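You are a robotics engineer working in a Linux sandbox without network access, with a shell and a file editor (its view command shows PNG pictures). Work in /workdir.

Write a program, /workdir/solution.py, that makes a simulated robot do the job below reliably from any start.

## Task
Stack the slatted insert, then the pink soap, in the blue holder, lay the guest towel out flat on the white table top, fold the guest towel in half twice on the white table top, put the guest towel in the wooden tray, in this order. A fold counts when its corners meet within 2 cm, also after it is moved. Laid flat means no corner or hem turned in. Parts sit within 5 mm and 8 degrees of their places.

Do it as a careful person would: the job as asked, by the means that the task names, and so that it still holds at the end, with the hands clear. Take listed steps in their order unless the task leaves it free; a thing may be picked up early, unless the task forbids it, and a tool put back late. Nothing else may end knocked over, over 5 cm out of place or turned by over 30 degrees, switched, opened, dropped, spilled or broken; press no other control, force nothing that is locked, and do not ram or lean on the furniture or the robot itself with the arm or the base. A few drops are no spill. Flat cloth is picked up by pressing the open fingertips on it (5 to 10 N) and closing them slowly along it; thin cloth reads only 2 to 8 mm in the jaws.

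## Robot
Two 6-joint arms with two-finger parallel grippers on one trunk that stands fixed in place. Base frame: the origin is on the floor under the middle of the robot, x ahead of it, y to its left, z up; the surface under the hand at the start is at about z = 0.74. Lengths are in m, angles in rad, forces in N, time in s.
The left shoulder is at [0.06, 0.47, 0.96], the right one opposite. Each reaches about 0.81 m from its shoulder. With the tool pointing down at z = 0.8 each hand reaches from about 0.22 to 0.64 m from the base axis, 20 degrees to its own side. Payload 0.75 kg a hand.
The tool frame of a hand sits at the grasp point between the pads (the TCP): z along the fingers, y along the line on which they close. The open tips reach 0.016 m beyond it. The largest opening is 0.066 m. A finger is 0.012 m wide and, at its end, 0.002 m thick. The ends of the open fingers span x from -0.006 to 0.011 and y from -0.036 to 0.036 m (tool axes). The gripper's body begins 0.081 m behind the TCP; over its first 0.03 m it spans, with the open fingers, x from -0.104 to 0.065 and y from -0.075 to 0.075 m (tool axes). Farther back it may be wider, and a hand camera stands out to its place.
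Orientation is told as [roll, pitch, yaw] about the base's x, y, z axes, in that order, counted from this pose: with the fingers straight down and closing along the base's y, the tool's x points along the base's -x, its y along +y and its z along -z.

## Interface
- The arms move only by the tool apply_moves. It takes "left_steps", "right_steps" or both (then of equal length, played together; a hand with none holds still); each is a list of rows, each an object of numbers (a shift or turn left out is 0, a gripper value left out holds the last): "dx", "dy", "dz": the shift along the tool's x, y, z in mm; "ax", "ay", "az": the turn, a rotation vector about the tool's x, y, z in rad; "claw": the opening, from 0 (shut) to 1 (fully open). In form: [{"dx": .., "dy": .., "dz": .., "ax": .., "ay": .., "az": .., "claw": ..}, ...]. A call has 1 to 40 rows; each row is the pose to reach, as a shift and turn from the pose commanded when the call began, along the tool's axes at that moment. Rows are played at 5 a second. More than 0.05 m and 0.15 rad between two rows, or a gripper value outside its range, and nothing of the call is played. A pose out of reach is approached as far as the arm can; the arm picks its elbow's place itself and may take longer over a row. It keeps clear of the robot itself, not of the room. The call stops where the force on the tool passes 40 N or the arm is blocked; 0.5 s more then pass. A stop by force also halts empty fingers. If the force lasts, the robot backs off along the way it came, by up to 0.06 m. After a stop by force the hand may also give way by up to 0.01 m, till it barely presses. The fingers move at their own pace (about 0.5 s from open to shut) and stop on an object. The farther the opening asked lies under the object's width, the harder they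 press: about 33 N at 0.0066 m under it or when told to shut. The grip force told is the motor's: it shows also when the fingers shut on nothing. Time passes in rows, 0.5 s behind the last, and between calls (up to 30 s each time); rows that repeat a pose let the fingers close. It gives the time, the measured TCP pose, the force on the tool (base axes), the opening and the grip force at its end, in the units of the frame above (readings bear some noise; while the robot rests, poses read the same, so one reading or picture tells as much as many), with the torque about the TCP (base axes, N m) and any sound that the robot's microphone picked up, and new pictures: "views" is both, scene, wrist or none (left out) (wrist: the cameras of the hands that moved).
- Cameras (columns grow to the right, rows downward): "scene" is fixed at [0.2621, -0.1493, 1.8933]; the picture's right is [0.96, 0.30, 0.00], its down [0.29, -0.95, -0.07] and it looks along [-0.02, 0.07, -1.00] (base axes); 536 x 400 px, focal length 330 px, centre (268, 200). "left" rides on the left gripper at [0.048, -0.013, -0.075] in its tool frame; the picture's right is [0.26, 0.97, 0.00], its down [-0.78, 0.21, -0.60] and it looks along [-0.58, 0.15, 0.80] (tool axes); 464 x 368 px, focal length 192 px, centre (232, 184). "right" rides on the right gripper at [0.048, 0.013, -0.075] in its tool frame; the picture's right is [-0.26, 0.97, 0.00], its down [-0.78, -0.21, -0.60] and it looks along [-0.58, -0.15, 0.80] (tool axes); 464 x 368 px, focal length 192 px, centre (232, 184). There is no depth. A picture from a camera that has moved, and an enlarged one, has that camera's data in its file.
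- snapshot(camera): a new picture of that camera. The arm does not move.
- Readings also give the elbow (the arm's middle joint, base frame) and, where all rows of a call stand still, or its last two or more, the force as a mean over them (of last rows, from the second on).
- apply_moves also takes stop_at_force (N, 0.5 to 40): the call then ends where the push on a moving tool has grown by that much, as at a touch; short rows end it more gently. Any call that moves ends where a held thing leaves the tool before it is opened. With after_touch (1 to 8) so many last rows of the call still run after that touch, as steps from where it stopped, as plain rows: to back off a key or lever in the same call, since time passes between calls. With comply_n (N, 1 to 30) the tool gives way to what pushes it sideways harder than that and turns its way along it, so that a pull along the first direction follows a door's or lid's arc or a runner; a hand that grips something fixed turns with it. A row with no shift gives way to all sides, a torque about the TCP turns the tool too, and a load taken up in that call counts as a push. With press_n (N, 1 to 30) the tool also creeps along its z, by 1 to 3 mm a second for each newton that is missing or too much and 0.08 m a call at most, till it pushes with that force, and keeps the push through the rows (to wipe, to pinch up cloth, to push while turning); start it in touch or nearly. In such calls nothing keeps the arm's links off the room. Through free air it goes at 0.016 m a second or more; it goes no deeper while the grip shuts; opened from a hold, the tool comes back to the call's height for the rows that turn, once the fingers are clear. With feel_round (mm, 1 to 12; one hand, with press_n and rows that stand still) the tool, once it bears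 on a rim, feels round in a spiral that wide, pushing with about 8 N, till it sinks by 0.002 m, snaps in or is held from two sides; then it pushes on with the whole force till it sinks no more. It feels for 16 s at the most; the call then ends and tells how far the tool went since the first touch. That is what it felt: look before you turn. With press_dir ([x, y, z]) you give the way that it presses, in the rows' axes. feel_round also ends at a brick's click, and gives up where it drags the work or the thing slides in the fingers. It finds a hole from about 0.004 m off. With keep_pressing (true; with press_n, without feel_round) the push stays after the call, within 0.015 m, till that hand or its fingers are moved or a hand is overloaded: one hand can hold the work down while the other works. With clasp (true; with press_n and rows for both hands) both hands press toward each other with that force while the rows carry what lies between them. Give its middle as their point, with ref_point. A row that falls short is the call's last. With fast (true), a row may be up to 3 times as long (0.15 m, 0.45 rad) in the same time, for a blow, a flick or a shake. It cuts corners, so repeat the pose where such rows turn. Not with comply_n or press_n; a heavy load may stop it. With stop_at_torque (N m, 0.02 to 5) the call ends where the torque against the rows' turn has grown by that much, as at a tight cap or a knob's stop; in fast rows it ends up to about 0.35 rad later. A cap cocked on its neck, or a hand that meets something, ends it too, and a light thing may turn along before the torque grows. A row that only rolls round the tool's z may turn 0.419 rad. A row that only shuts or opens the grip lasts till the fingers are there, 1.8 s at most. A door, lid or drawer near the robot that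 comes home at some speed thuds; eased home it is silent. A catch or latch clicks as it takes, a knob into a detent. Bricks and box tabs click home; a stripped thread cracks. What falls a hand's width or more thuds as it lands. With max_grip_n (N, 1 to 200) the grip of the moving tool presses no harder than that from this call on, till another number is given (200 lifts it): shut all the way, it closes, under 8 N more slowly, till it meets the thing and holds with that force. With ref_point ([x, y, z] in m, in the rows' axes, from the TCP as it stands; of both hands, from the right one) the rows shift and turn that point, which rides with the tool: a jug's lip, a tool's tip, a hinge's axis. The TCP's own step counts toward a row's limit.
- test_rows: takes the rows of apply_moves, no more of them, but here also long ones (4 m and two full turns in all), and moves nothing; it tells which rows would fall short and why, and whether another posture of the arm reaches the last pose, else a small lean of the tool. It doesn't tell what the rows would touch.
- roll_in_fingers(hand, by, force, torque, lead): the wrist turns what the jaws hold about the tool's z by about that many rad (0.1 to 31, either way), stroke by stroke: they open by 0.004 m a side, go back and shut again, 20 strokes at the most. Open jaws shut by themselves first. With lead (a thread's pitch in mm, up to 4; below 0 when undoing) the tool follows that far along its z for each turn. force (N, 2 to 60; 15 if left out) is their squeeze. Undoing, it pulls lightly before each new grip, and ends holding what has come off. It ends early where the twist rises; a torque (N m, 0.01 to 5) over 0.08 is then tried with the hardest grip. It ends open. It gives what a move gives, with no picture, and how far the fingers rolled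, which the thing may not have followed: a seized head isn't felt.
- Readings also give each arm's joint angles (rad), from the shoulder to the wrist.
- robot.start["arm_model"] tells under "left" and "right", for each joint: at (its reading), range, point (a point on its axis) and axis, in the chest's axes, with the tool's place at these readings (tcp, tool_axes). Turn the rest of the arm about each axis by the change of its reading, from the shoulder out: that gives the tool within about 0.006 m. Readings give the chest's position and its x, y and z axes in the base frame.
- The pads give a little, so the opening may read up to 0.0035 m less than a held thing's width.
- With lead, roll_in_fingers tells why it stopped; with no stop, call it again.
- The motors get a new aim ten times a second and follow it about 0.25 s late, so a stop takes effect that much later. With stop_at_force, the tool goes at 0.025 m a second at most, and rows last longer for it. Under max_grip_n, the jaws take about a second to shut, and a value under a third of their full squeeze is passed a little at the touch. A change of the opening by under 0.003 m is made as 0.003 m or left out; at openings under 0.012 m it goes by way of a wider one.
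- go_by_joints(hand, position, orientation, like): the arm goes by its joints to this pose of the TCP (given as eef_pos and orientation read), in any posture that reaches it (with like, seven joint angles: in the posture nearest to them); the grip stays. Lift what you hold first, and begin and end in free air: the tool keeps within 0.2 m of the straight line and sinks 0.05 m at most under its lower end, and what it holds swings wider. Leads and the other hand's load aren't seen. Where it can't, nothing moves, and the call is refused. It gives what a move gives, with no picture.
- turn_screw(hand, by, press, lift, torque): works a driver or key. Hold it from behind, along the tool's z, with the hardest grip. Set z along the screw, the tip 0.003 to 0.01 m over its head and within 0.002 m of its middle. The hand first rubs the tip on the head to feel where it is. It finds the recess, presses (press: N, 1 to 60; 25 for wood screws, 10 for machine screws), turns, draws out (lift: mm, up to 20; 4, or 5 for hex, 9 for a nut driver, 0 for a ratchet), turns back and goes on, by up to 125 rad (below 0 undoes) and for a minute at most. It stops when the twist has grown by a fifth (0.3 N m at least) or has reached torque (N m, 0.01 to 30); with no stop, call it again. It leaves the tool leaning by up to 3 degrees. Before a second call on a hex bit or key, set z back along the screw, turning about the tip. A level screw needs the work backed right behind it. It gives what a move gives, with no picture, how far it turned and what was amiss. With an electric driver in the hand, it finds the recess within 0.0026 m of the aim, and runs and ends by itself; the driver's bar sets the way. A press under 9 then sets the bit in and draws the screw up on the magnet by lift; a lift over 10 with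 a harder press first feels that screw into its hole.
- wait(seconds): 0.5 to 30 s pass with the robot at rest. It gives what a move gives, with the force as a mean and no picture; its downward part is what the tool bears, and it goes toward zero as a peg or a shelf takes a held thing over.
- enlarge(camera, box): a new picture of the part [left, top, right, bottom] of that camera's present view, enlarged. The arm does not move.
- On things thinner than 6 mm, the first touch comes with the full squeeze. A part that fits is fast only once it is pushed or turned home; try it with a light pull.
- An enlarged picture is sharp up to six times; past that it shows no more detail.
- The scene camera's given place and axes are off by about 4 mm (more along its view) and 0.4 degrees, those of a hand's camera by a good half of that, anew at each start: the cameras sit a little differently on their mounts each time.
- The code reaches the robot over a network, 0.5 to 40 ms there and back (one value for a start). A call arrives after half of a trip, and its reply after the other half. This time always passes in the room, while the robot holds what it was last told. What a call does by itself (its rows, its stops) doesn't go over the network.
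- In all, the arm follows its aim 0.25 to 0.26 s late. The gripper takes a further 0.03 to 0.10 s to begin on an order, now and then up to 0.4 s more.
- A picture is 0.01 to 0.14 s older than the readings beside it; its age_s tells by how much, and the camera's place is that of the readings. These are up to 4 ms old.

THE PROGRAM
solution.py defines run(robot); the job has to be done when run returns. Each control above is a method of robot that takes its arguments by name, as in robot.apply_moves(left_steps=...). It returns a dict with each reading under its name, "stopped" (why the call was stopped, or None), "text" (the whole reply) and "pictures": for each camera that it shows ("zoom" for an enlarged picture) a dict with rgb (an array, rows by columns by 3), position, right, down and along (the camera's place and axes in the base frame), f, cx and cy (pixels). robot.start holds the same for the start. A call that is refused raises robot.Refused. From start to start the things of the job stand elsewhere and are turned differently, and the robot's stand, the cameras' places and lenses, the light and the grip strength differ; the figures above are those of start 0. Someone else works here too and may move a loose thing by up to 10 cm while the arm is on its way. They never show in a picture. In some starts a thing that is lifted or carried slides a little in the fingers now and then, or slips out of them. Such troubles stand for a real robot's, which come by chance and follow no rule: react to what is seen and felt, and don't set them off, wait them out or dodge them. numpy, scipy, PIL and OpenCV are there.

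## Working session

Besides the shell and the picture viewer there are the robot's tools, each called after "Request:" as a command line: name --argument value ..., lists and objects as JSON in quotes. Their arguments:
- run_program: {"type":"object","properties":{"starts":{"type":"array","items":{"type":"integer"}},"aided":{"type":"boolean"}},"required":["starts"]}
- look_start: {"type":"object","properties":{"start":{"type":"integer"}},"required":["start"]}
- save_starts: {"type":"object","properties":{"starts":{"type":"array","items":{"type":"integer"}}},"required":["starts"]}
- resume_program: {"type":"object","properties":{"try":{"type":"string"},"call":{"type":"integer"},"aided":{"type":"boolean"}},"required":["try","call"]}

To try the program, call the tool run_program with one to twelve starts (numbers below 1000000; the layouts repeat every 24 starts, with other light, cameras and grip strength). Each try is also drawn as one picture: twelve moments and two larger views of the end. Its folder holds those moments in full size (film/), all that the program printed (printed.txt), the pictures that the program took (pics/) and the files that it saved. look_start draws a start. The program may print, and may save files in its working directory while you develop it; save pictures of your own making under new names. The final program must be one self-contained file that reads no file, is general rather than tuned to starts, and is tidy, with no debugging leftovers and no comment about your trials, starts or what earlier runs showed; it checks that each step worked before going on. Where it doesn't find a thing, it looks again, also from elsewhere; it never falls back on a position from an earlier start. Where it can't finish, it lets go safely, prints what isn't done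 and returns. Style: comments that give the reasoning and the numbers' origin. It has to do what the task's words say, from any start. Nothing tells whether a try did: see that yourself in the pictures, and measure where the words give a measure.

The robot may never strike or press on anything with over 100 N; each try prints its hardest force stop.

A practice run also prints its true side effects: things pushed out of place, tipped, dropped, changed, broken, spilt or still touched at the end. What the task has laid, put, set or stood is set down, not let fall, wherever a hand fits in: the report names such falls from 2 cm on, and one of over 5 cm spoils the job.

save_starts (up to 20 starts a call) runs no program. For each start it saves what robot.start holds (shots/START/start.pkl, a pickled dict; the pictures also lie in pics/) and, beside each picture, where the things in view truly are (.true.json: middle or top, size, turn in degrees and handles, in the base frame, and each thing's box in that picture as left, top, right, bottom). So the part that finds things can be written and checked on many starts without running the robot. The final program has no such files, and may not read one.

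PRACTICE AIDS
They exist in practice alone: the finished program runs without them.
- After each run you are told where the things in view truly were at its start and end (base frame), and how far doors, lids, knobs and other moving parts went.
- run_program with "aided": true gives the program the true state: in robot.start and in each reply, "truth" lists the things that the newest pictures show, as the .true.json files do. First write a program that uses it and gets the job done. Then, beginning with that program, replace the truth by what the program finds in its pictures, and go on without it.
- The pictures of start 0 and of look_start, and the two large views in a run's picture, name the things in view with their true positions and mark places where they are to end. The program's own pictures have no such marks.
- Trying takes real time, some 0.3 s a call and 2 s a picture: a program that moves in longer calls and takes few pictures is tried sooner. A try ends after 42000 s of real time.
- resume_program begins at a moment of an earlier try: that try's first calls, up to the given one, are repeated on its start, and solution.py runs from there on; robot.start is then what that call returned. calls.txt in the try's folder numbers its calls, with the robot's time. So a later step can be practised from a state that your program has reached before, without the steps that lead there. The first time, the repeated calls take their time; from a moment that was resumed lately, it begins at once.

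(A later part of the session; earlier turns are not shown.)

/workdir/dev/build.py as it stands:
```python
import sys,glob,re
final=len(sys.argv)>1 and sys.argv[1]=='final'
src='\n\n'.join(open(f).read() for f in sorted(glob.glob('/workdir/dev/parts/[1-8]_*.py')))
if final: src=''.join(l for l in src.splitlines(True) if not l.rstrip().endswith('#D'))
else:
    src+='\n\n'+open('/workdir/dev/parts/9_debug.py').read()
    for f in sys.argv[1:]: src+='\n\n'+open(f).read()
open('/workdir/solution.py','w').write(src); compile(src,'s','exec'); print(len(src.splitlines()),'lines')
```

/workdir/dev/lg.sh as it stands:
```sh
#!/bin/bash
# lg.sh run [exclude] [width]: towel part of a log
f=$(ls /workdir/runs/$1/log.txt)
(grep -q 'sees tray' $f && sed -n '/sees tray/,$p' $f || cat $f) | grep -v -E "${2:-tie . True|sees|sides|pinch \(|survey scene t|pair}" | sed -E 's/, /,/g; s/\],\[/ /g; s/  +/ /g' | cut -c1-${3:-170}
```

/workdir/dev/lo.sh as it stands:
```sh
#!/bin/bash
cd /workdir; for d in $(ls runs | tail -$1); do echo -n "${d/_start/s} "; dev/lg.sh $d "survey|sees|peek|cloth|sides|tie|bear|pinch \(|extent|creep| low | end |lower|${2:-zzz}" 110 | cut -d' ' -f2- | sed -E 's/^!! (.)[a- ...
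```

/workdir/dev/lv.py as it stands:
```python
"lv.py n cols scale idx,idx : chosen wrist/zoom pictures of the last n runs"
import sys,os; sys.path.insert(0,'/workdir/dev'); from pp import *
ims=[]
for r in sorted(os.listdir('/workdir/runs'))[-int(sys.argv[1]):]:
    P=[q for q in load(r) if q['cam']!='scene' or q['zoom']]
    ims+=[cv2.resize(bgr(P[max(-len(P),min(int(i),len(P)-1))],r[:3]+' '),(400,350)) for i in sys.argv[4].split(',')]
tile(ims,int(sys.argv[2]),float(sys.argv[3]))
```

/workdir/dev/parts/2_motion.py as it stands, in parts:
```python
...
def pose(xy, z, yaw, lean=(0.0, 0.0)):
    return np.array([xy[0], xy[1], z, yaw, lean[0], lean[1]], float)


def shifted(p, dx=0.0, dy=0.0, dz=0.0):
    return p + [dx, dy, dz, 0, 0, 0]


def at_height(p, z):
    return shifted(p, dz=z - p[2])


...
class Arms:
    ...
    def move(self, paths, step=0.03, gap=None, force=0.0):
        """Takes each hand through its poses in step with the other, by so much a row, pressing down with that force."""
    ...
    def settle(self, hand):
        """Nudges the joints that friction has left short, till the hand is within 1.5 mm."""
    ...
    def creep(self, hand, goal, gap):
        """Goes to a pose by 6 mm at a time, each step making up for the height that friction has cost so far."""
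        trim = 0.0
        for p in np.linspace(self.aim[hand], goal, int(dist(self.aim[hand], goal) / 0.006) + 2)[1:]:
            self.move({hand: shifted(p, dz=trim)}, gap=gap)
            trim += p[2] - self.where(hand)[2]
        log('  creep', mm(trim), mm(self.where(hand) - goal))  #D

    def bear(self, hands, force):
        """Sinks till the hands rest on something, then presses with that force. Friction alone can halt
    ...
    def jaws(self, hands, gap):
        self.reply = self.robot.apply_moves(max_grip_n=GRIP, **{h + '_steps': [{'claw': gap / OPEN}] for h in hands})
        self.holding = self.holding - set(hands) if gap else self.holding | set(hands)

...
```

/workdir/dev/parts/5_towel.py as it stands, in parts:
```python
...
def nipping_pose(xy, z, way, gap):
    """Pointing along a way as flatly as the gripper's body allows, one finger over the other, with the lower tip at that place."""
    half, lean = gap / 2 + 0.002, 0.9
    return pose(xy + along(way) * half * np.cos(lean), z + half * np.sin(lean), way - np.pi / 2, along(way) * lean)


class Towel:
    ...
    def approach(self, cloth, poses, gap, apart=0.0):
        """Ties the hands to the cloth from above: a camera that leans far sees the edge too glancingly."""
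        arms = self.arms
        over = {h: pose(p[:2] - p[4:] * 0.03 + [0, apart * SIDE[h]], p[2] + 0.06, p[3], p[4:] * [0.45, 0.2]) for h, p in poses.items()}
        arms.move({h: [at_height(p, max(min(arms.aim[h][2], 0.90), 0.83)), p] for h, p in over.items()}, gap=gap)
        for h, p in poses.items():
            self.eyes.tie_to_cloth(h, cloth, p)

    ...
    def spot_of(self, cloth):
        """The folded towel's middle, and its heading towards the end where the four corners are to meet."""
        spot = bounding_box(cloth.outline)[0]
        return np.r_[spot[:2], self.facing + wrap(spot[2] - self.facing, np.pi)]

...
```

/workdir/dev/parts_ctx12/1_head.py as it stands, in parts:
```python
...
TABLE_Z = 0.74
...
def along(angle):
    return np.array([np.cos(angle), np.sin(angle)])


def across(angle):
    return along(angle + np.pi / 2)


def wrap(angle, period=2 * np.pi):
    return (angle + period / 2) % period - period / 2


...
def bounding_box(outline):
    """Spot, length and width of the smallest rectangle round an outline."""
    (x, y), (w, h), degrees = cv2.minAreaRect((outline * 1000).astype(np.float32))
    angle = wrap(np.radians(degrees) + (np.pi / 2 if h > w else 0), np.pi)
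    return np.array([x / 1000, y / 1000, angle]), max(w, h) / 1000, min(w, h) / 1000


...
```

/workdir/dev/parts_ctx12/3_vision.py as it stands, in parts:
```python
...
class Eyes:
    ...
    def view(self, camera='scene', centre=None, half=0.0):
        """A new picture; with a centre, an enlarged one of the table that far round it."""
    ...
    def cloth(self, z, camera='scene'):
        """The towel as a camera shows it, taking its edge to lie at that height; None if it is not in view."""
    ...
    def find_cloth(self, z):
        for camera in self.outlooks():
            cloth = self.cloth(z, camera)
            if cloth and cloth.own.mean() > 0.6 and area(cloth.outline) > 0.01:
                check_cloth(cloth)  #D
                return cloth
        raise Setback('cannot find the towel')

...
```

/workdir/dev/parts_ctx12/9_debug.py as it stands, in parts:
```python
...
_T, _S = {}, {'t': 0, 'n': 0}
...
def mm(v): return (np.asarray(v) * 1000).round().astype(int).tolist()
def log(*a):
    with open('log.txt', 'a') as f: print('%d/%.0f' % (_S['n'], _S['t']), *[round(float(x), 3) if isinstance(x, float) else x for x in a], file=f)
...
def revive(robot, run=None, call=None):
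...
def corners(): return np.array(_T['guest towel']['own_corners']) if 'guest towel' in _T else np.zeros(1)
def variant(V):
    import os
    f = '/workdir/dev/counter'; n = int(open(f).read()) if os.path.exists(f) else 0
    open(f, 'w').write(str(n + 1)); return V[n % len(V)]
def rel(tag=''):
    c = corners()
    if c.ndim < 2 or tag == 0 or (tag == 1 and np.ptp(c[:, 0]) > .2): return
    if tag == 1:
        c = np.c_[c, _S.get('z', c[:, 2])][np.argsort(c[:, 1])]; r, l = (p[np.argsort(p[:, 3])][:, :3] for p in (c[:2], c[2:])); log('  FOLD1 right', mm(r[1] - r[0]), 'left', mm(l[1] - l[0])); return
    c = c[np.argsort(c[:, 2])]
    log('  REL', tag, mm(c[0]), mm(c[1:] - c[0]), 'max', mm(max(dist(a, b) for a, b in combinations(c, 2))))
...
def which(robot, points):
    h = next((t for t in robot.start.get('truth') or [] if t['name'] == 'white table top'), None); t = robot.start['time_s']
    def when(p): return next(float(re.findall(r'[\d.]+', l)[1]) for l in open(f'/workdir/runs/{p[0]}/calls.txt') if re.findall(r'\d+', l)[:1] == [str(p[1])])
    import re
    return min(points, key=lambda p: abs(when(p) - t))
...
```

View /workdir/m1.png

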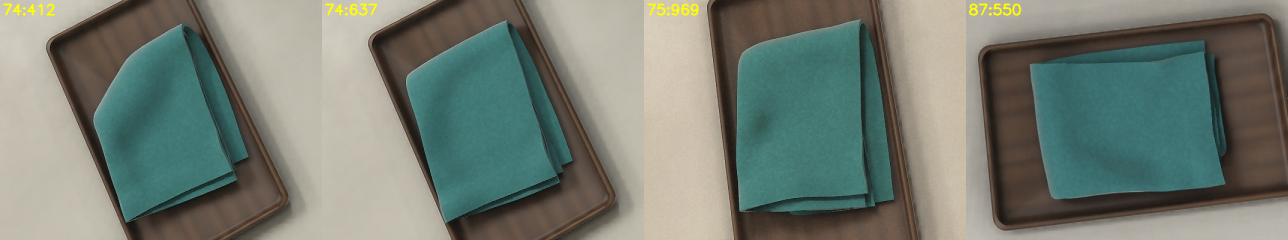

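```bash
cd /workdir; cat > dev/x25.py <<'E'
PTS = [('280_start74', 361), ('283_start87', 502), ('283_start75', 919)]
def lay(tag):
    c = corners()[_S['order']]; k = np.array(_T['guest towel']['corners']); an = wrap(bounding_box(k[:, :2])[0][2], np.pi)
    log('L', tag, ' '.join('%d,%d' % tuple(mm((c[i] - c[1])[:2] @ np.array([along(an), across(an)]).T)) for i in (0, 2, 3)), 'a%.2f' % an)
def nip(self, cloth, crease, way):
    arms, gap, V = self.arms, 0.05, _S['V']
    before = nipping_pose(crease - along(way) * 0.025, TABLE_Z + 0.005, way, gap)
    arms.move({RIGHT: pose(before, 0.92, before[3], before[4:] / 3)})
    self.approach(cloth, {RIGHT: before}, gap)
    arms.move({RIGHT: shifted(before, dz=0.025)}, step=0.015)
    arms.move({RIGHT: before}, step=0.006)
    arms.settle(RIGHT)
    arms.bear([RIGHT], 0.5)
    table = TABLE_Z + 0.005 + arms.aim[RIGHT][2] - before[2]
    for depth in V['ins']:
        inside = crease + along(way) * depth
        arms.creep(RIGHT, nipping_pose(inside, table, way, gap), gap); self.eyes.view(RIGHT); lay('in')
    for narrower in (0.038, 0.026, 0.016):
        arms.move({RIGHT: nipping_pose(inside, table + 0.002, way, narrower)}, step=0.003, gap=narrower)
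    arms.jaws([RIGHT], 0.0); self.eyes.view(RIGHT); lay('shut%.1f' % (arms.gap(RIGHT) * 1000))
def carry(self, cloth):
    arms, (spot, _, width), V = self.arms, bounding_box(cloth.outline), _S['V']
    end, ahead = self.spot_of(cloth)[2], V.get('ahead', .015); z = V.get('z', .805)
    nip(self, cloth, spot[:2] - across(end) * width / 2 + along(end) * ahead, end + np.pi / 2)
    arms.move({RIGHT: at_height(arms.aim[RIGHT], z)}, step=0.015)
    axis = wrap(self.tray[2], np.pi)
    def over_tray(leftward, z, lean=0.9): return pose(self.tray[:2] + along(axis) * ahead + across(axis) * leftward, z, axis, across(axis) * lean)
    for l in (.17, .07, -.03):
        arms.move({RIGHT: over_tray(l, z)}, step=0.013); self.eyes.view(RIGHT); lay(str(l))
    arms.move({RIGHT: over_tray(-0.053, 0.775, 0.7)}, step=0.012)
    arms.jaws([RIGHT], 0.03)
    arms.move({RIGHT: [over_tray(-0.08, 0.80, 0.7), over_tray(-0.10, 0.88, 0.4)]}, step=0.015)
def run(robot):
    arms, eyes, towel, stack = revive(robot, *which(robot, PTS))
    _S['V'] = v = variant(VS); log('VAR', v)
    c = eyes.find_cloth(.755); _S['order'] = np.argsort(corners()[:, 2]); lay('0')
    carry(towel, c)
    c = eyes.find_cloth(.755); lay('end'); rel(2)
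VS = [dict(ins=(.016,)), dict(ins=(.036, .016))]
E
python3 dev/build.py dev/x25.py; echo 0 > dev/counter
```

```text
1595 lines
```

Request:
resume_program --try "280_start74" --call 361 --aided true

```text
start 74: the program ran to its end; ended at 541 s after 42 calls; force stops 0; side effects: none; picture: runs/284_start74/film.png
truly, at the start (base frame, m): soap holder middle [0.513, -0.071, 0.748], turned -22.0 degrees; slatted insert middle [0.435, 0.377, 0.748], turned 62.0 degrees; guest soap middle [0.695, 0.188, 0.753], turned 84.0 degrees; guest towel middle [0.274, 0.198, 0.761], its own corners [[0.251, 0.295, 0.743], [0.238, 0.162, 0.743], [0.233, 0.136, 0.788], [0.341, 0.313, 0.743]], 26% lying open; white table top top [0.52, -0.12, 0.74], turned -90.0 degrees; towel tray top [0.482, -0.442, 0.746], turned -84.0 degrees
truly, at the end (base frame, m): soap holder middle [0.561, 0.316, 0.748], turned -44.0 degrees; slatted insert middle [0.561, 0.315, 0.754], turned 137.0 degrees; guest soap middle [0.56, 0.317, 0.776], turned 136.0 degrees; guest towel middle [0.484, -0.447, 0.76], its own corners [[0.586, -0.387, 0.763], [0.577, -0.387, 0.754], [0.57, -0.372, 0.75], [0.576, -0.387, 0.773]], 27% lying open; white table top top [0.52, -0.12, 0.74], turned -90.0 degrees; towel tray top [0.482, -0.442, 0.746], turned -84.0 degrees
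```

Request:
resume_program --try "280_start74" --call 361 --aided true

```text
start 74: the program ran to its end; ended at 547 s after 51 calls; force stops 0; side effects: none; picture: runs/285_start74/film.png
truly, at the start (base frame, m): soap holder middle [0.513, -0.071, 0.748], turned -22.0 degrees; slatted insert middle [0.435, 0.377, 0.748], turned 62.0 degrees; guest soap middle [0.695, 0.188, 0.753], turned 84.0 degrees; guest towel middle [0.274, 0.198, 0.761], its own corners [[0.251, 0.295, 0.743], [0.238, 0.162, 0.743], [0.233, 0.136, 0.788], [0.341, 0.313, 0.743]], 26% lying open; white table top top [0.52, -0.12, 0.74], turned -90.0 degrees; towel tray top [0.482, -0.442, 0.746], turned -84.0 degrees
truly, at the end (base frame, m): soap holder middle [0.561, 0.316, 0.748], turned -44.0 degrees; slatted insert middle [0.561, 0.315, 0.754], turned 137.0 degrees; guest soap middle [0.56, 0.317, 0.776], turned 136.0 degrees; guest towel middle [0.485, -0.445, 0.76], its own corners [[0.582, -0.376, 0.762], [0.571, -0.376, 0.754], [0.565, -0.364, 0.75], [0.572, -0.377, 0.773]], 27% lying open; white table top top [0.52, -0.12, 0.74], turned -90.0 degrees; towel tray top [0.482, -0.442, 0.746], turned -84.0 degrees
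```

```bash
cd /workdir; dev/lo.sh 2; python3 dev/lv.py 2 7 .62 2,3,4,5,6,7,-1
```

```text
284s74 VAR ins=(0.016,);L 0 -4,2 9,3 1,0 a-0.05;L in -4,2 9,3 1,1 a-0.05;L shut10.5 -4,2 9,2 -2,0 a-0.09;L 0.17 -4,2 10,1 -1,2 a0.04;L 0.07 -3,3 9,3 -1,2 a-0.06;L -0.03 -4,16 10,-1 0,0 a0.05;Q [[7,-15,4 16,-15,13 6,-15,23]] max 22;
285s74 VAR ins=(0.036,0.016);L 0 -4,2 9,3 1,0 a-0.05;L in -4,1 10,3 2,1 a-0.03;L in -4,2 10,3 1,2 a-0.04;L shut9.9 -4,2 10,2 -1,-1 a-0.06;L 0.17 -4,2 10,0 -1,1 a0.07;L 0.07 -4,4 9,2 -1,3 a0.06;L -0.03 -3,14 11,-1 2,0 a0.13;Q [[6,-12,4 17,-12,12 7,-13,23]] max 21;
```

View /workdir/m1.png

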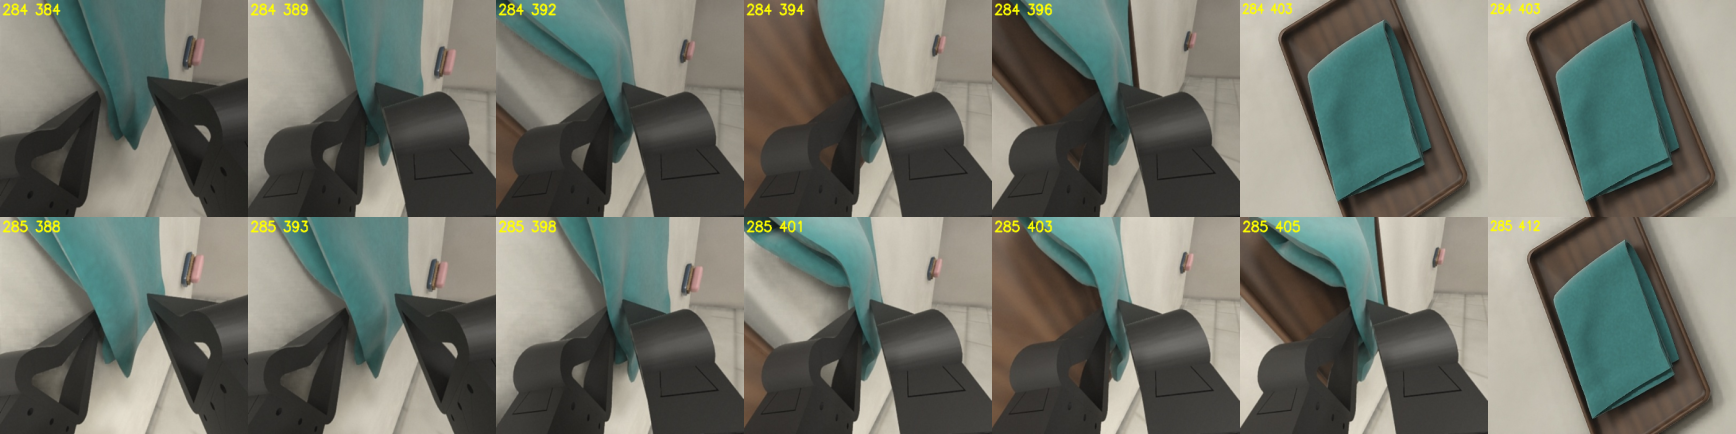

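```bash
cd /workdir; sed -i "s/^VS = .*/VS = [dict(ins=(.008,)), dict(ins=(.052, .02)), dict(ins=(.016,), z=.785), dict(ins=(.016,), ahead=.04, z=.83)]/" dev/x25.py; python3 dev/build.py dev/x25.py; echo 0 > dev/counter
```

```text
1595 lines
```

Request:
resume_program --try "280_start74" --call 361 --aided true

```text
start 74: the program ran to its end; ended at 540 s after 41 calls; force stops 0; side effects: none; picture: runs/286_start74/film.png
truly, at the start (base frame, m): soap holder middle [0.513, -0.071, 0.748], turned -22.0 degrees; slatted insert middle [0.435, 0.377, 0.748], turned 62.0 degrees; guest soap middle [0.695, 0.188, 0.753], turned 84.0 degrees; guest towel middle [0.274, 0.198, 0.761], its own corners [[0.251, 0.295, 0.743], [0.238, 0.162, 0.743], [0.233, 0.136, 0.788], [0.341, 0.313, 0.743]], 26% lying open; white table top top [0.52, -0.12, 0.74], turned -90.0 degrees; towel tray top [0.482, -0.442, 0.746], turned -84.0 degrees
truly, at the end (base frame, m): soap holder middle [0.561, 0.316, 0.748], turned -44.0 degrees; slatted insert middle [0.561, 0.315, 0.754], turned 137.0 degrees; guest soap middle [0.56, 0.317, 0.776], turned 136.0 degrees; guest towel middle [0.482, -0.439, 0.759], its own corners [[0.58, -0.371, 0.761], [0.569, -0.372, 0.754], [0.562, -0.36, 0.75], [0.571, -0.37, 0.772]], 27% lying open; white table top top [0.52, -0.12, 0.74], turned -90.0 degrees; towel tray top [0.482, -0.442, 0.746], turned -84.0 degrees
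```

Request:
resume_program --try "280_start74" --call 361 --aided true

```text
start 74: the program ran to its end; ended at 550 s after 55 calls; force stops 0; side effects: none; picture: runs/287_start74/film.png
truly, at the start (base frame, m): soap holder middle [0.513, -0.071, 0.748], turned -22.0 degrees; slatted insert middle [0.435, 0.377, 0.748], turned 62.0 degrees; guest soap middle [0.695, 0.188, 0.753], turned 84.0 degrees; guest towel middle [0.274, 0.198, 0.761], its own corners [[0.251, 0.295, 0.743], [0.238, 0.162, 0.743], [0.233, 0.136, 0.788], [0.341, 0.313, 0.743]], 26% lying open; white table top top [0.52, -0.12, 0.74], turned -90.0 degrees; towel tray top [0.482, -0.442, 0.746], turned -84.0 degrees
truly, at the end (base frame, m): soap holder middle [0.561, 0.316, 0.748], turned -44.0 degrees; slatted insert middle [0.561, 0.315, 0.754], turned 137.0 degrees; guest soap middle [0.56, 0.317, 0.776], turned 136.0 degrees; guest towel middle [0.488, -0.445, 0.76], its own corners [[0.584, -0.376, 0.761], [0.572, -0.376, 0.751], [0.56, -0.352, 0.75], [0.573, -0.376, 0.772]], 29% lying open; white table top top [0.52, -0.12, 0.74], turned -90.0 degrees; towel tray top [0.482, -0.442, 0.746], turned -84.0 degrees
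```

Request:
resume_program --try "280_start74" --call 361 --aided true

```text
start 74: the program ran to its end; ended at 541 s after 42 calls; force stops 0; side effects: none; picture: runs/288_start74/film.png
truly, at the start (base frame, m): soap holder middle [0.513, -0.071, 0.748], turned -22.0 degrees; slatted insert middle [0.435, 0.377, 0.748], turned 62.0 degrees; guest soap middle [0.695, 0.188, 0.753], turned 84.0 degrees; guest towel middle [0.274, 0.198, 0.761], its own corners [[0.251, 0.295, 0.743], [0.238, 0.162, 0.743], [0.233, 0.136, 0.788], [0.341, 0.313, 0.743]], 26% lying open; white table top top [0.52, -0.12, 0.74], turned -90.0 degrees; towel tray top [0.482, -0.442, 0.746], turned -84.0 degrees
truly, at the end (base frame, m): soap holder middle [0.561, 0.316, 0.748], turned -44.0 degrees; slatted insert middle [0.561, 0.315, 0.754], turned 137.0 degrees; guest soap middle [0.56, 0.317, 0.776], turned 136.0 degrees; guest towel middle [0.482, -0.444, 0.76], its own corners [[0.583, -0.38, 0.759], [0.572, -0.381, 0.754], [0.565, -0.364, 0.75], [0.572, -0.377, 0.772]], 27% lying open; white table top top [0.52, -0.12, 0.74], turned -90.0 degrees; towel tray top [0.482, -0.442, 0.746], turned -84.0 degrees
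```

Request:
resume_program --try "280_start74" --call 361 --aided true

```text
start 74: the program ran to its end; ended at 541 s after 42 calls; force stops 0; side effects: none; picture: runs/289_start74/film.png
truly, at the start (base frame, m): soap holder middle [0.513, -0.071, 0.748], turned -22.0 degrees; slatted insert middle [0.435, 0.377, 0.748], turned 62.0 degrees; guest soap middle [0.695, 0.188, 0.753], turned 84.0 degrees; guest towel middle [0.274, 0.198, 0.761], its own corners [[0.251, 0.295, 0.743], [0.238, 0.162, 0.743], [0.233, 0.136, 0.788], [0.341, 0.313, 0.743]], 26% lying open; white table top top [0.52, -0.12, 0.74], turned -90.0 degrees; towel tray top [0.482, -0.442, 0.746], turned -84.0 degrees
truly, at the end (base frame, m): soap holder middle [0.561, 0.316, 0.748], turned -44.0 degrees; slatted insert middle [0.561, 0.315, 0.754], turned 137.0 degrees; guest soap middle [0.56, 0.317, 0.776], turned 136.0 degrees; guest towel middle [0.496, -0.449, 0.759], its own corners [[0.606, -0.404, 0.762], [0.596, -0.405, 0.754], [0.59, -0.385, 0.751], [0.594, -0.404, 0.773]], 27% lying open; white table top top [0.52, -0.12, 0.74], turned -90.0 degrees; towel tray top [0.482, -0.442, 0.746], turned -84.0 degrees
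```

```bash
cd /workdir; dev/lo.sh 4 "L 0 |L in"; python3 dev/lv.py 4 8 .55 -6,-1
```

```text
286s74 VAR ins=(0.008,);L shut8.8 -4,2 9,3 0,1 a-0.06;L 0.17 -4,2 10,1 0,2 a0.09;L 0.07 -4,3 9,3 -1,3 a0.02;L -0.03 -6,12 12,0 3,3 a0.04;Q [[7,-12,4 18,-11,11 9,-10,22]] max 21;
287s74 VAR ins=(0.052,0.02);L shut9.5 -4,2 9,2 -2,0 a0.00;L 0.17 -5,3 9,0 -1,1 a0.13;L 0.07 -6,12 9,1 -1,1 a0.10;L -0.03 -5,27 11,-5 2,1 a0.22;Q [[12,-24,1 24,-24,11 13,-24,22]] max 34;
288s74 VAR ins=(0.016,),z=0.785;L shut10.2 -5,2 9,2 -1,0 a-0.07;L 0.17 -4,1 10,1 -1,1 a0.09;L 0.07 -3,8 9,3 -1,2 a-0.06;L -0.03 -5,18 12,-1 0,4 a0.11;Q [[7,-17,4 18,-16,9 7,-13,22]] max 24;
289s74 VAR ins=(0.016,),ahead=0.04,z=0.83;L shut9.9 -5,2 10,1 0,-3 a-0.09;L 0.17 1,10 9,-3 3,2 a0.28;L 0.07 0,10 10,2 1,6 a-0.07;L -0.03 2,21 10,-3 2,4 a0.18;Q [[6,-20,3 16,-19,11 4,-19,22]] max 25;
```

View /workdir/m1.png

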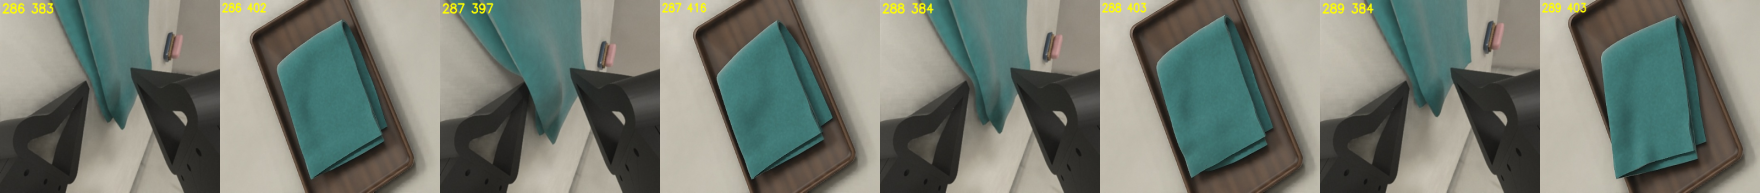

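```bash
cd /workdir; ls; ls dev dev/parts; wc -l dev/parts/*; cat dev/parts/1_* dev/parts/2_*
```

```text
dev
m1.png
mont.py
pics
runs
shots
solution.py
start0
dev:
__pycache__
build.py
cal0.pkl
cal1.pkl
cal2.pkl
colstat.py
counter
dbg.py
e.py
ed.py
exp051.py
exp069.py
exp077.py
exp089.py
f1v.py
f2.py
fitk.py
go.sh
kin.py
last.sh
lastn.sh
layouts.py
lg.sh
lib0.py
lo.sh
lowv.py
lv.py
lz.sh
many.sh
motion.py
nipv.sh
off.py
parts
parts_155
parts_ctx11
parts_ctx12
pp.py
quarters.pkl
rz.py
show.sh
sm.py
t1.py
t10.py
t11.py
t12.py
t13.py
t2.py
t3.py
t30.py
t31.py
t32.py
t33.py
t4.py
t5.py
t6.py
t7.py
t8.py
t9.py
vision.py
x.py
x1.py
x10.py
x11.py
x12.py
x13.py
x14.py
x15.py
x16.py
x17.py
x18.py
x19.py
x2.py
x20.py
x21.py
x22.py
x23.py
x24.py
x25.py
x3.py
x4.py
x5.py
x6.py
x7.py
x8.py
x9.py
x_go.py

dev/parts:
1_head.py
2_motion.py
3_vision.py
4_stack.py
5_towel.py
6_main.py
9_debug.py
  110 dev/parts/1_head.py
  270 dev/parts/2_motion.py
  307 dev/parts/3_vision.py
  212 dev/parts/4_stack.py
  537 dev/parts/5_towel.py
   42 dev/parts/6_main.py
   64 dev/parts/9_debug.py
 1542 total
"""Stack insert and soap in the holder, spread the towel, fold it twice and put it in the tray.

The scene camera's picture is the map; before every touch a hand camera ties the hand to it.
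Each stage is a loop of look, act, look again, so a miss, a slip or a moved thing is met by
going on from what is then seen.

A pose is [x, y, z, yaw, lean x, lean y]: the point between the fingertips, the heading of the
gripper's front (the side opposite its camera) and the way in which the fingers lean.
A spot is [x, y, yaw]: the middle of a thing and the heading of its long side.
"""
from collections import namedtuple
from contextlib import suppress
from copy import copy
from itertools import combinations, dropwhile, product

import cv2
import numpy as np
from scipy.ndimage import map_coordinates
from scipy.optimize import least_squares
from scipy.spatial import cKDTree
from scipy.spatial.transform import Rotation as Rot

TABLE_Z = 0.74


class Setback(Exception):
    """A step did not work; the hands let go and the stage looks again."""


# ------------------------------------------------------------------ plane geometry

def unit(v):
    v = np.asarray(v, float)
    return v / max(np.linalg.norm(v), 1e-9)


def heading(v):
    return float(np.arctan2(v[1], v[0]))


def along(angle):
    return np.array([np.cos(angle), np.sin(angle)])


def across(angle):
    return along(angle + np.pi / 2)


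def wrap(angle, period=2 * np.pi):
    return (angle + period / 2) % period - period / 2


def dist(a, b):
    return float(np.hypot(a[0] - b[0], a[1] - b[1]))


def cross(a, b):
    return a[..., 0] * b[..., 1] - a[..., 1] * b[..., 0]


def off_segment(points, a, b):
    """Distances of points from the segment a-b; the arguments broadcast."""
    share = np.sum((points - a) * (b - a), -1) / np.maximum(np.sum((b - a) ** 2, -1), 1e-12)
    return np.linalg.norm(points - a - np.clip(share, 0, 1)[..., None] * (b - a), axis=-1)


def area(outline):
    return cv2.contourArea(outline.astype(np.float32))


def hull(points):
    return points[cv2.convexHull(points.astype(np.float32), returnPoints=False)[:, 0]]


def resampled(outline, spacing):
    ring = np.vstack([outline, outline[:1]])
    run = np.r_[0, np.cumsum(np.linalg.norm(np.diff(ring, axis=0), axis=1))]
    stops = np.arange(0, run[-1], spacing)
    return np.c_[np.interp(stops, run, ring[:, 0]), np.interp(stops, run, ring[:, 1])]


def fit_line(points):
    """A point on the line and its direction; points over 1.5 mm off count less."""
    vx, vy, x, y = cv2.fitLine((points * 1000).astype(np.float32), cv2.DIST_HUBER, 1.5, 0.01, 0.001).ravel()
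    return np.array([x, y], float) / 1000, np.array([vx, vy], float)


def meet(a, b):
    return a[0] + a[1] * cross(b[0] - a[0], b[1]) / (cross(a[1], b[1]) or 1e-9)


def bounding_box(outline):
    """Spot, length and width of the smallest rectangle round an outline."""
    (x, y), (w, h), degrees = cv2.minAreaRect((outline * 1000).astype(np.float32))
    angle = wrap(np.radians(degrees) + (np.pi / 2 if h > w else 0), np.pi)
    return np.array([x / 1000, y / 1000, angle]), max(w, h) / 1000, min(w, h) / 1000


def quadrangle(outline):
    """Where lines through an outline's four sides meet: near left, near right, far right, far left."""
    spot, length, width = bounding_box(outline)
    d, lines = outline - spot[:2], []
    for k in range(4):
        out = along(spot[2] + k * np.pi / 2)
        span, depth = (width, length) if k % 2 == 0 else (length, width)
        side = outline[(d @ out > depth / 4) & (abs(cross(out, d)) < span / 2 - 0.02)]
        lines.append(fit_line(side) if len(side) > 5 else (spot[:2] + out * depth / 2, across(heading(out))))
    corners = np.array([meet(lines[k - 1], lines[k]) for k in range(4)])
    right, left = (pair[np.argsort(pair[:, 0])] for pair in np.split(corners[np.argsort(corners[:, 1])], 2))
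    return np.array([left[0], right[0], right[1], left[1]])
# ------------------------------------------------------------------ the arms

HANDS = LEFT, RIGHT = 'left', 'right'
SIDE, OTHER = {LEFT: 1.0, RIGHT: -1.0}, {LEFT: RIGHT, RIGHT: LEFT}
SHOULDER = {h: np.array([0.06, 0.47 * SIDE[h], 0.96]) for h in HANDS}
UPPER_ARM, FOREARM, WRIST_TO_TCP, ELBOW_BEND = 0.3059, 0.300, 0.1997, 0.1963  # from the arm model's joint points
STRETCH, SHOULDER_STOP = 0.587, 1.21  # the farthest that the wrist gets from the shoulder; that joint's range
TIP, OPEN = 0.016, 0.066  # how far the fingertips reach beyond the TCP; the full opening
DOWN = np.diag([-1.0, 1.0, -1.0])  # the tool's axes at orientation zero
GRIP = 15.0  # N: holds cloth and parts, and neither kinks the one nor dents the other

# Per joint, as measured from commands against readings: the lag by friction (rad) and the stiffness (N m/rad).
FRICTION = np.array([0.005, 0.011, 0.011, 0.002, 0.006, 0.008])
STIFFNESS = np.array([43.0, 265.0, 227.0, 10.4, 37.0, 10.4])
# An arm's bias is how far its six joints stand from their readings, and how far the map is shifted
# against it. The first row is its spread at the start, the second its change from place to place.
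BIAS_SPREAD = np.array([0.020, 0.015, 0.015, 0.070, 0.020, 0.100, 0.008, 0.008, 0.005])
BIAS_DRIFT = np.array([0.002, 0.002, 0.002, 0.008, 0.005, 0.008, 0.002, 0.002, 0.001])


def pose(xy, z, yaw, lean=(0.0, 0.0)):
    return np.array([xy[0], xy[1], z, yaw, lean[0], lean[1]], float)


def shifted(p, dx=0.0, dy=0.0, dz=0.0):
    return p + [dx, dy, dz, 0, 0, 0]


def at_height(p, z):
    return shifted(p, dz=z - p[2])


def azimuth(hand, xy):
    return heading(np.asarray(xy)[:2] - SHOULDER[hand][:2])


def easy_yaw(hand, xy, yaw, period=2 * np.pi):
    """Of the yaws that come to the same, the one that twists the wrist least."""
    return azimuth(hand, xy) + wrap(yaw - azimuth(hand, xy), period)


def frame(p):
    """A pose as TCP and tool axes."""
    axes = (Rot.from_rotvec([p[5], -p[4], 0]) * Rot.from_euler('z', p[3])).as_matrix() @ DOWN
    return p[:3] - TIP * axes[:, 2], axes


def pose_of(tip, axes):
    lean = unit(axes[:2, 2]) * np.arccos(np.clip(-axes[2, 2], -1, 1))
    upright = Rot.from_rotvec([-lean[1], lean[0], 0]).as_matrix() @ axes @ DOWN
    return pose(tip, tip[2], heading(upright[:, 0]), lean)


def rolled(p, angle):
    """The pose, turned about the base's y through the fingertips."""
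    return pose_of(p, Rot.from_euler('y', angle).as_matrix() @ frame(p)[1])


def step_between(a, b):
    """Shift and turn from one frame to another, in the first one's axes."""
    return (b[0] - a[0]) @ a[1], Rot.from_matrix(a[1].T @ b[1]).as_rotvec()


def inverse(hand, tcp, axes):
    w = tcp - WRIST_TO_TCP * axes[:, 2] - SHOULDER[hand]
    elbow = np.arccos(np.clip((w @ w - UPPER_ARM ** 2 - FOREARM ** 2) / (2 * UPPER_ARM * FOREARM), -1, 1))
    upper = np.arctan2(np.hypot(w[0], w[1]), w[2]) - heading([UPPER_ARM, 0] + FOREARM * along(elbow))
    m = Rot.from_euler('ZY', [heading(w), upper + elbow]).as_matrix().T @ axes
    return np.array([heading(w), upper - ELBOW_BEND, elbow + ELBOW_BEND,
                     heading(m[:, 2]), np.arccos(np.clip(m[2, 2], -1, 1)), np.arctan2(m[2, 1], -m[2, 0])])


def forward(hand, q):
    upper = Rot.from_euler('ZY', [q[0], q[1] + ELBOW_BEND]).as_matrix()
    fore = Rot.from_euler('ZY', [q[0], q[1] + q[2]]).as_matrix()
    axes = fore @ Rot.from_euler('ZYZ', q[3:]).as_matrix()
    return SHOULDER[hand] + UPPER_ARM * upper[:, 2] + FOREARM * fore[:, 2] + WRIST_TO_TCP * axes[:, 2], axes


def sag(q):
    """What shoulder and elbow need on top of their angles to carry the arm, fitted to readings at rest."""
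    upper, fore = np.sin(q[1] + ELBOW_BEND), np.sin(q[1] + q[2])
    return np.array([0, -0.012 * upper - 0.010 * fore, -0.011 * fore, 0, 0, 0])


def yielding(hand, q, force):
    """What the joints need on top of their angles to press down with that force."""
    if not force:
        return np.zeros(6)
    levers = (np.array([forward(hand, q + d)[0][2] for d in np.eye(6) * 1e-4]) - forward(hand, q)[0][2]) / 1e-4
    return -force * levers / STIFFNESS


def stretch(hand, p):
    tcp, axes = frame(p)
    return np.linalg.norm(tcp - WRIST_TO_TCP * axes[:, 2] - SHOULDER[hand])


def reachable(hand, p, spare=0.0):
    return stretch(hand, p) <= STRETCH - spare and inverse(hand, *frame(p))[1] <= SHOULDER_STOP


def within_reach(hand, p):
    """The pose, leaning away from the shoulder by as much more as the arm needs to get there."""
    out = np.r_[0, 0, 0, 0, along(azimuth(hand, p))]
    low, high = 0.0, 0.0 if stretch(hand, p) <= STRETCH else 1.3
    while high - low > 1e-3:
        middle = (low + high) / 2
        low, high = (low, middle) if stretch(hand, p + out * middle) <= STRETCH else (middle, high)
    return p + out * high


class Arms:
    """Moves the hands through poses of the map, allowing for soft joints and for false readings."""

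    def __init__(self, robot):
        self.robot, self.reply = robot, robot.wait(seconds=0.5)
        self.bias = {h: np.zeros(9) for h in HANDS}
        self.doubt = {h: np.diag(BIAS_SPREAD ** 2) for h in HANDS}
        self.aim, self.command, self.lag = {}, {}, {}
        self.holding = set()
        for h in HANDS:
            self.anchor(h)

    def reading(self, hand):
        axes = Rot.from_euler('xyz', self.reply[hand + '_orientation']).as_matrix() @ DOWN
        return np.array(self.reply[hand + '_eef_pos'], float), axes

    def true_frame(self, hand, bias):
        tcp, axes = forward(hand, inverse(hand, *self.reading(hand)) + bias[:6])
        return tcp + bias[6:], axes

    def where(self, hand):
        tcp, axes = self.true_frame(hand, self.bias[hand])
        p = pose_of(tcp + TIP * axes[:, 2], axes)
        return pose(p, p[2], easy_yaw(hand, p, p[3]), p[4:])

    def gap(self, hand):
        return self.reply[hand + '_finger_gap']

    def joints(self, hand, p):
        """What the joints read when the hand is at that pose."""
        bias = self.bias[hand]
        return inverse(hand, *frame(within_reach(hand, shifted(p, *-bias[6:])))) - bias[:6]

    def anchor(self, hand):
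        """Rows count from the commanded pose, which no reading tells; this reckons it from the hand's place."""
        q = inverse(hand, *self.reading(hand))
        self.command[hand], self.aim[hand], self.lag[hand] = forward(hand, q + sag(q)), self.where(hand), np.zeros(6)

    def row(self, hand, goal, gap):
        shift, turn = step_between(self.command[hand], goal)
        row = dict(zip(('dx', 'dy', 'dz', 'ax', 'ay', 'az'), np.r_[shift * 1000, turn].tolist()))
        return row if gap is None else {**row, 'claw': gap / OPEN}

    def play(self, frames, gap=None):
        """Commands a list of frames for each hand, halving steps that are too long for a row. Any stop is a setback."""
        frames, k = {h: [self.command[h]] + f for h, f in frames.items()}, 1
        while k < max(map(len, frames.values())):
            steps = {h: step_between(f[k - 1], f[k]) for h, f in frames.items()}
            if all(np.linalg.norm(shift) < 0.048 and np.linalg.norm(turn) < 0.14 for shift, turn in steps.values()):
                k += 1
                continue
            for h, f in frames.items():
                f.insert(k, ((f[k - 1][0] + f[k][0]) / 2, f[k - 1][1] @ Rot.from_rotvec(steps[h][1] / 2).as_matrix()))
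        for i in range(1, k, 40):
            rows = {h + '_steps': [self.row(h, goal, gap) for goal in f[i:i + 40]] for h, f in frames.items()}
            self.reply = self.robot.apply_moves(max_grip_n=GRIP, **rows)
            stop, short = self.reply['stopped'], any('out of reach' in key for key in self.reply)
            for h, f in frames.items():
                self.command[h] = goal = f[i:i + 40][-1]
                if stop or short:  # either one ends the call for both hands
                    log('  !!', h, stop, [v for k, v in self.reply.items() if 'out of reach' in k], self.aim[h], self.where(h))  #D
                    self.anchor(h)
                    stop = stop or (np.linalg.norm(goal[0] - self.command[h][0]) > 0.025 and 'out of reach')
            if stop:
                raise Setback(f'the move stopped: {stop}')

    def move(self, paths, step=0.03, gap=None, force=0.0):
        """Takes each hand through its poses in step with the other, by so much a row, pressing down with that force."""
        paths = {h: np.vstack([self.aim[h], p]) for h, p in paths.items()}
        legs = np.diff(list(paths.values()), axis=1)
        turns = abs(legs[..., 3]) + np.linalg.norm(legs[..., 4:], axis=2)
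        counts = np.maximum(np.linalg.norm(legs[..., :3], axis=2) / step, turns / 0.1).max(0).astype(int) + 1
        frames = {h: [] for h in paths}
        for h, path in paths.items():
            last = self.joints(h, path[0])
            for p in np.vstack([np.linspace(a, b, n + 1)[1:] for a, b, n in zip(path, path[1:], counts)]):
                q = self.joints(h, p)
                self.lag[h] = np.clip(self.lag[h] + (q - last) * 4, -FRICTION, FRICTION)  # lead each joint on its way
                frames[h].append(forward(h, q + sag(q) + self.lag[h] + yielding(h, q, force)))
                last = q
            self.aim[h] = path[-1]
        self.play(frames, gap)

    def settle(self, hand):
        """Nudges the joints that friction has left short, till the hand is within 1.5 mm."""
        for _ in range(3):
            if np.linalg.norm((self.where(hand) - self.aim[hand])[:3]) <= 0.0015:
                break
            want, command = self.joints(hand, self.aim[hand]), inverse(hand, *self.command[hand])
            error = want - inverse(hand, *self.reading(hand))
            breakaway = want + sag(want) + np.sign(error) * FRICTION * 0.8
            goal = np.where((breakaway - command - error) * error > 0, breakaway, command + error)
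            self.play({hand: [forward(hand, np.where(abs(error) > 0.0015, goal, command))]})

    def creep(self, hand, goal, gap):
        """Goes to a pose by 6 mm at a time, each step making up for the height that friction has cost so far."""
        trim = 0.0
        for p in np.linspace(self.aim[hand], goal, int(dist(self.aim[hand], goal) / 0.006) + 2)[1:]:
            self.move({hand: shifted(p, dz=trim)}, gap=gap)
            trim += p[2] - self.where(hand)[2]
        log('  creep', mm(trim), mm(self.where(hand) - goal))  #D

    def bear(self, hands, force):
        """Sinks till the hands rest on something, then presses with that force. Friction alone can halt
        a hand in mid-air, so the push grows from 2 N till a halt comes with a force to show for it."""
        push = 2.0
        for _ in range(25):
            before = {h: self.where(h)[2] for h in hands}
            self.aim.update({h: at_height(self.aim[h], before[h]) for h in hands})
            self.move({h: shifted(self.aim[h], dz=-0.001) for h in hands}, force=push)
            if all(before[h] - self.where(h)[2] < 0.0005 for h in hands):
                if push > 4 or all(self.reply[h + '_contact_force'][2] > 2.2 for h in hands):
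                    break
                push += 1.5
        log('  bear', push, mm([self.where(h)[2] for h in hands]), [self.reply[h + '_contact_force'][2] for h in hands])  #D
        for _ in range(1 + int(force / 10)):  # cloth gives under a hard press, which takes the press away again
            for h in hands:
                self.aim[h], self.lag[h] = at_height(self.aim[h], self.where(h)[2]), np.zeros(6)
            self.move({h: self.aim[h] for h in hands}, force=force)

    def jaws(self, hands, gap):
        self.reply = self.robot.apply_moves(max_grip_n=GRIP, **{h + '_steps': [{'claw': gap / OPEN}] for h in hands})
        self.holding = self.holding - set(hands) if gap else self.holding | set(hands)

    def park(self, hands=HANDS, place=(0.07, 0.23)):
        """Lifts the hands clear and takes them over the robot's own platform, where they hide nothing. They
        go round the shoulder 0.3 m out, as any nearer the elbow swings out backwards, where a wall may be.
        The last call names the pose outright: that sets the reckoned command right, and unflips a wrist."""
        goals = {h: pose([place[0], place[1] * SIDE[h]], 0.97, -1.2 * SIDE[h]) for h in hands}
        paths = {}
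        for h, p in goals.items():
            if dist(self.aim[h], p) > 0.001:
                half = at_height((self.aim[h] + p) / 2, p[2])
                half = shifted(half, *along(azimuth(h, half)) * max(0.3 - dist(half, SHOULDER[h]), 0))
                paths[h] = [at_height(self.aim[h], max(self.aim[h][2], 0.87)), half, p]
        if paths:
            self.move(paths)
        for h in paths:
            tcp, axes = self.command[h]
            posture = np.insert(self.joints(h, goals[h]) * [-SIDE[h], 1, 1, -SIDE[h], 1, -SIDE[h]], 2, 0)
            before = self.where(h)  #D
            self.reply = self.robot.go_by_joints(hand=h, position=tcp.tolist(), like=posture.tolist(),
                                                 orientation=Rot.from_matrix(axes @ DOWN).as_euler('xyz').tolist())
            if np.linalg.norm((self.where(h) - before)[:3]) > .004: log('  reanchor', h, mm(self.where(h) - before))  #D

    def let_go(self):
        """Sets down whatever is held, where it is, and parks."""
        for h in HANDS:
            self.aim[h] = self.where(h)
        for h in [h for h in HANDS if h in self.holding or self.gap(h) < 0.03]:
            with suppress(Setback, self.robot.Refused):
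                if self.gap(h) > 0.001:
                    self.move({h: at_height(self.aim[h], min(self.aim[h][2], 0.78))}, step=0.015)
                if self.gap(h) > 0.03:
                    self.bear([h], 0.0)
            self.jaws([h], min(self.gap(h) + 0.03, OPEN))
        with suppress(Setback, self.robot.Refused):
            self.park()
```

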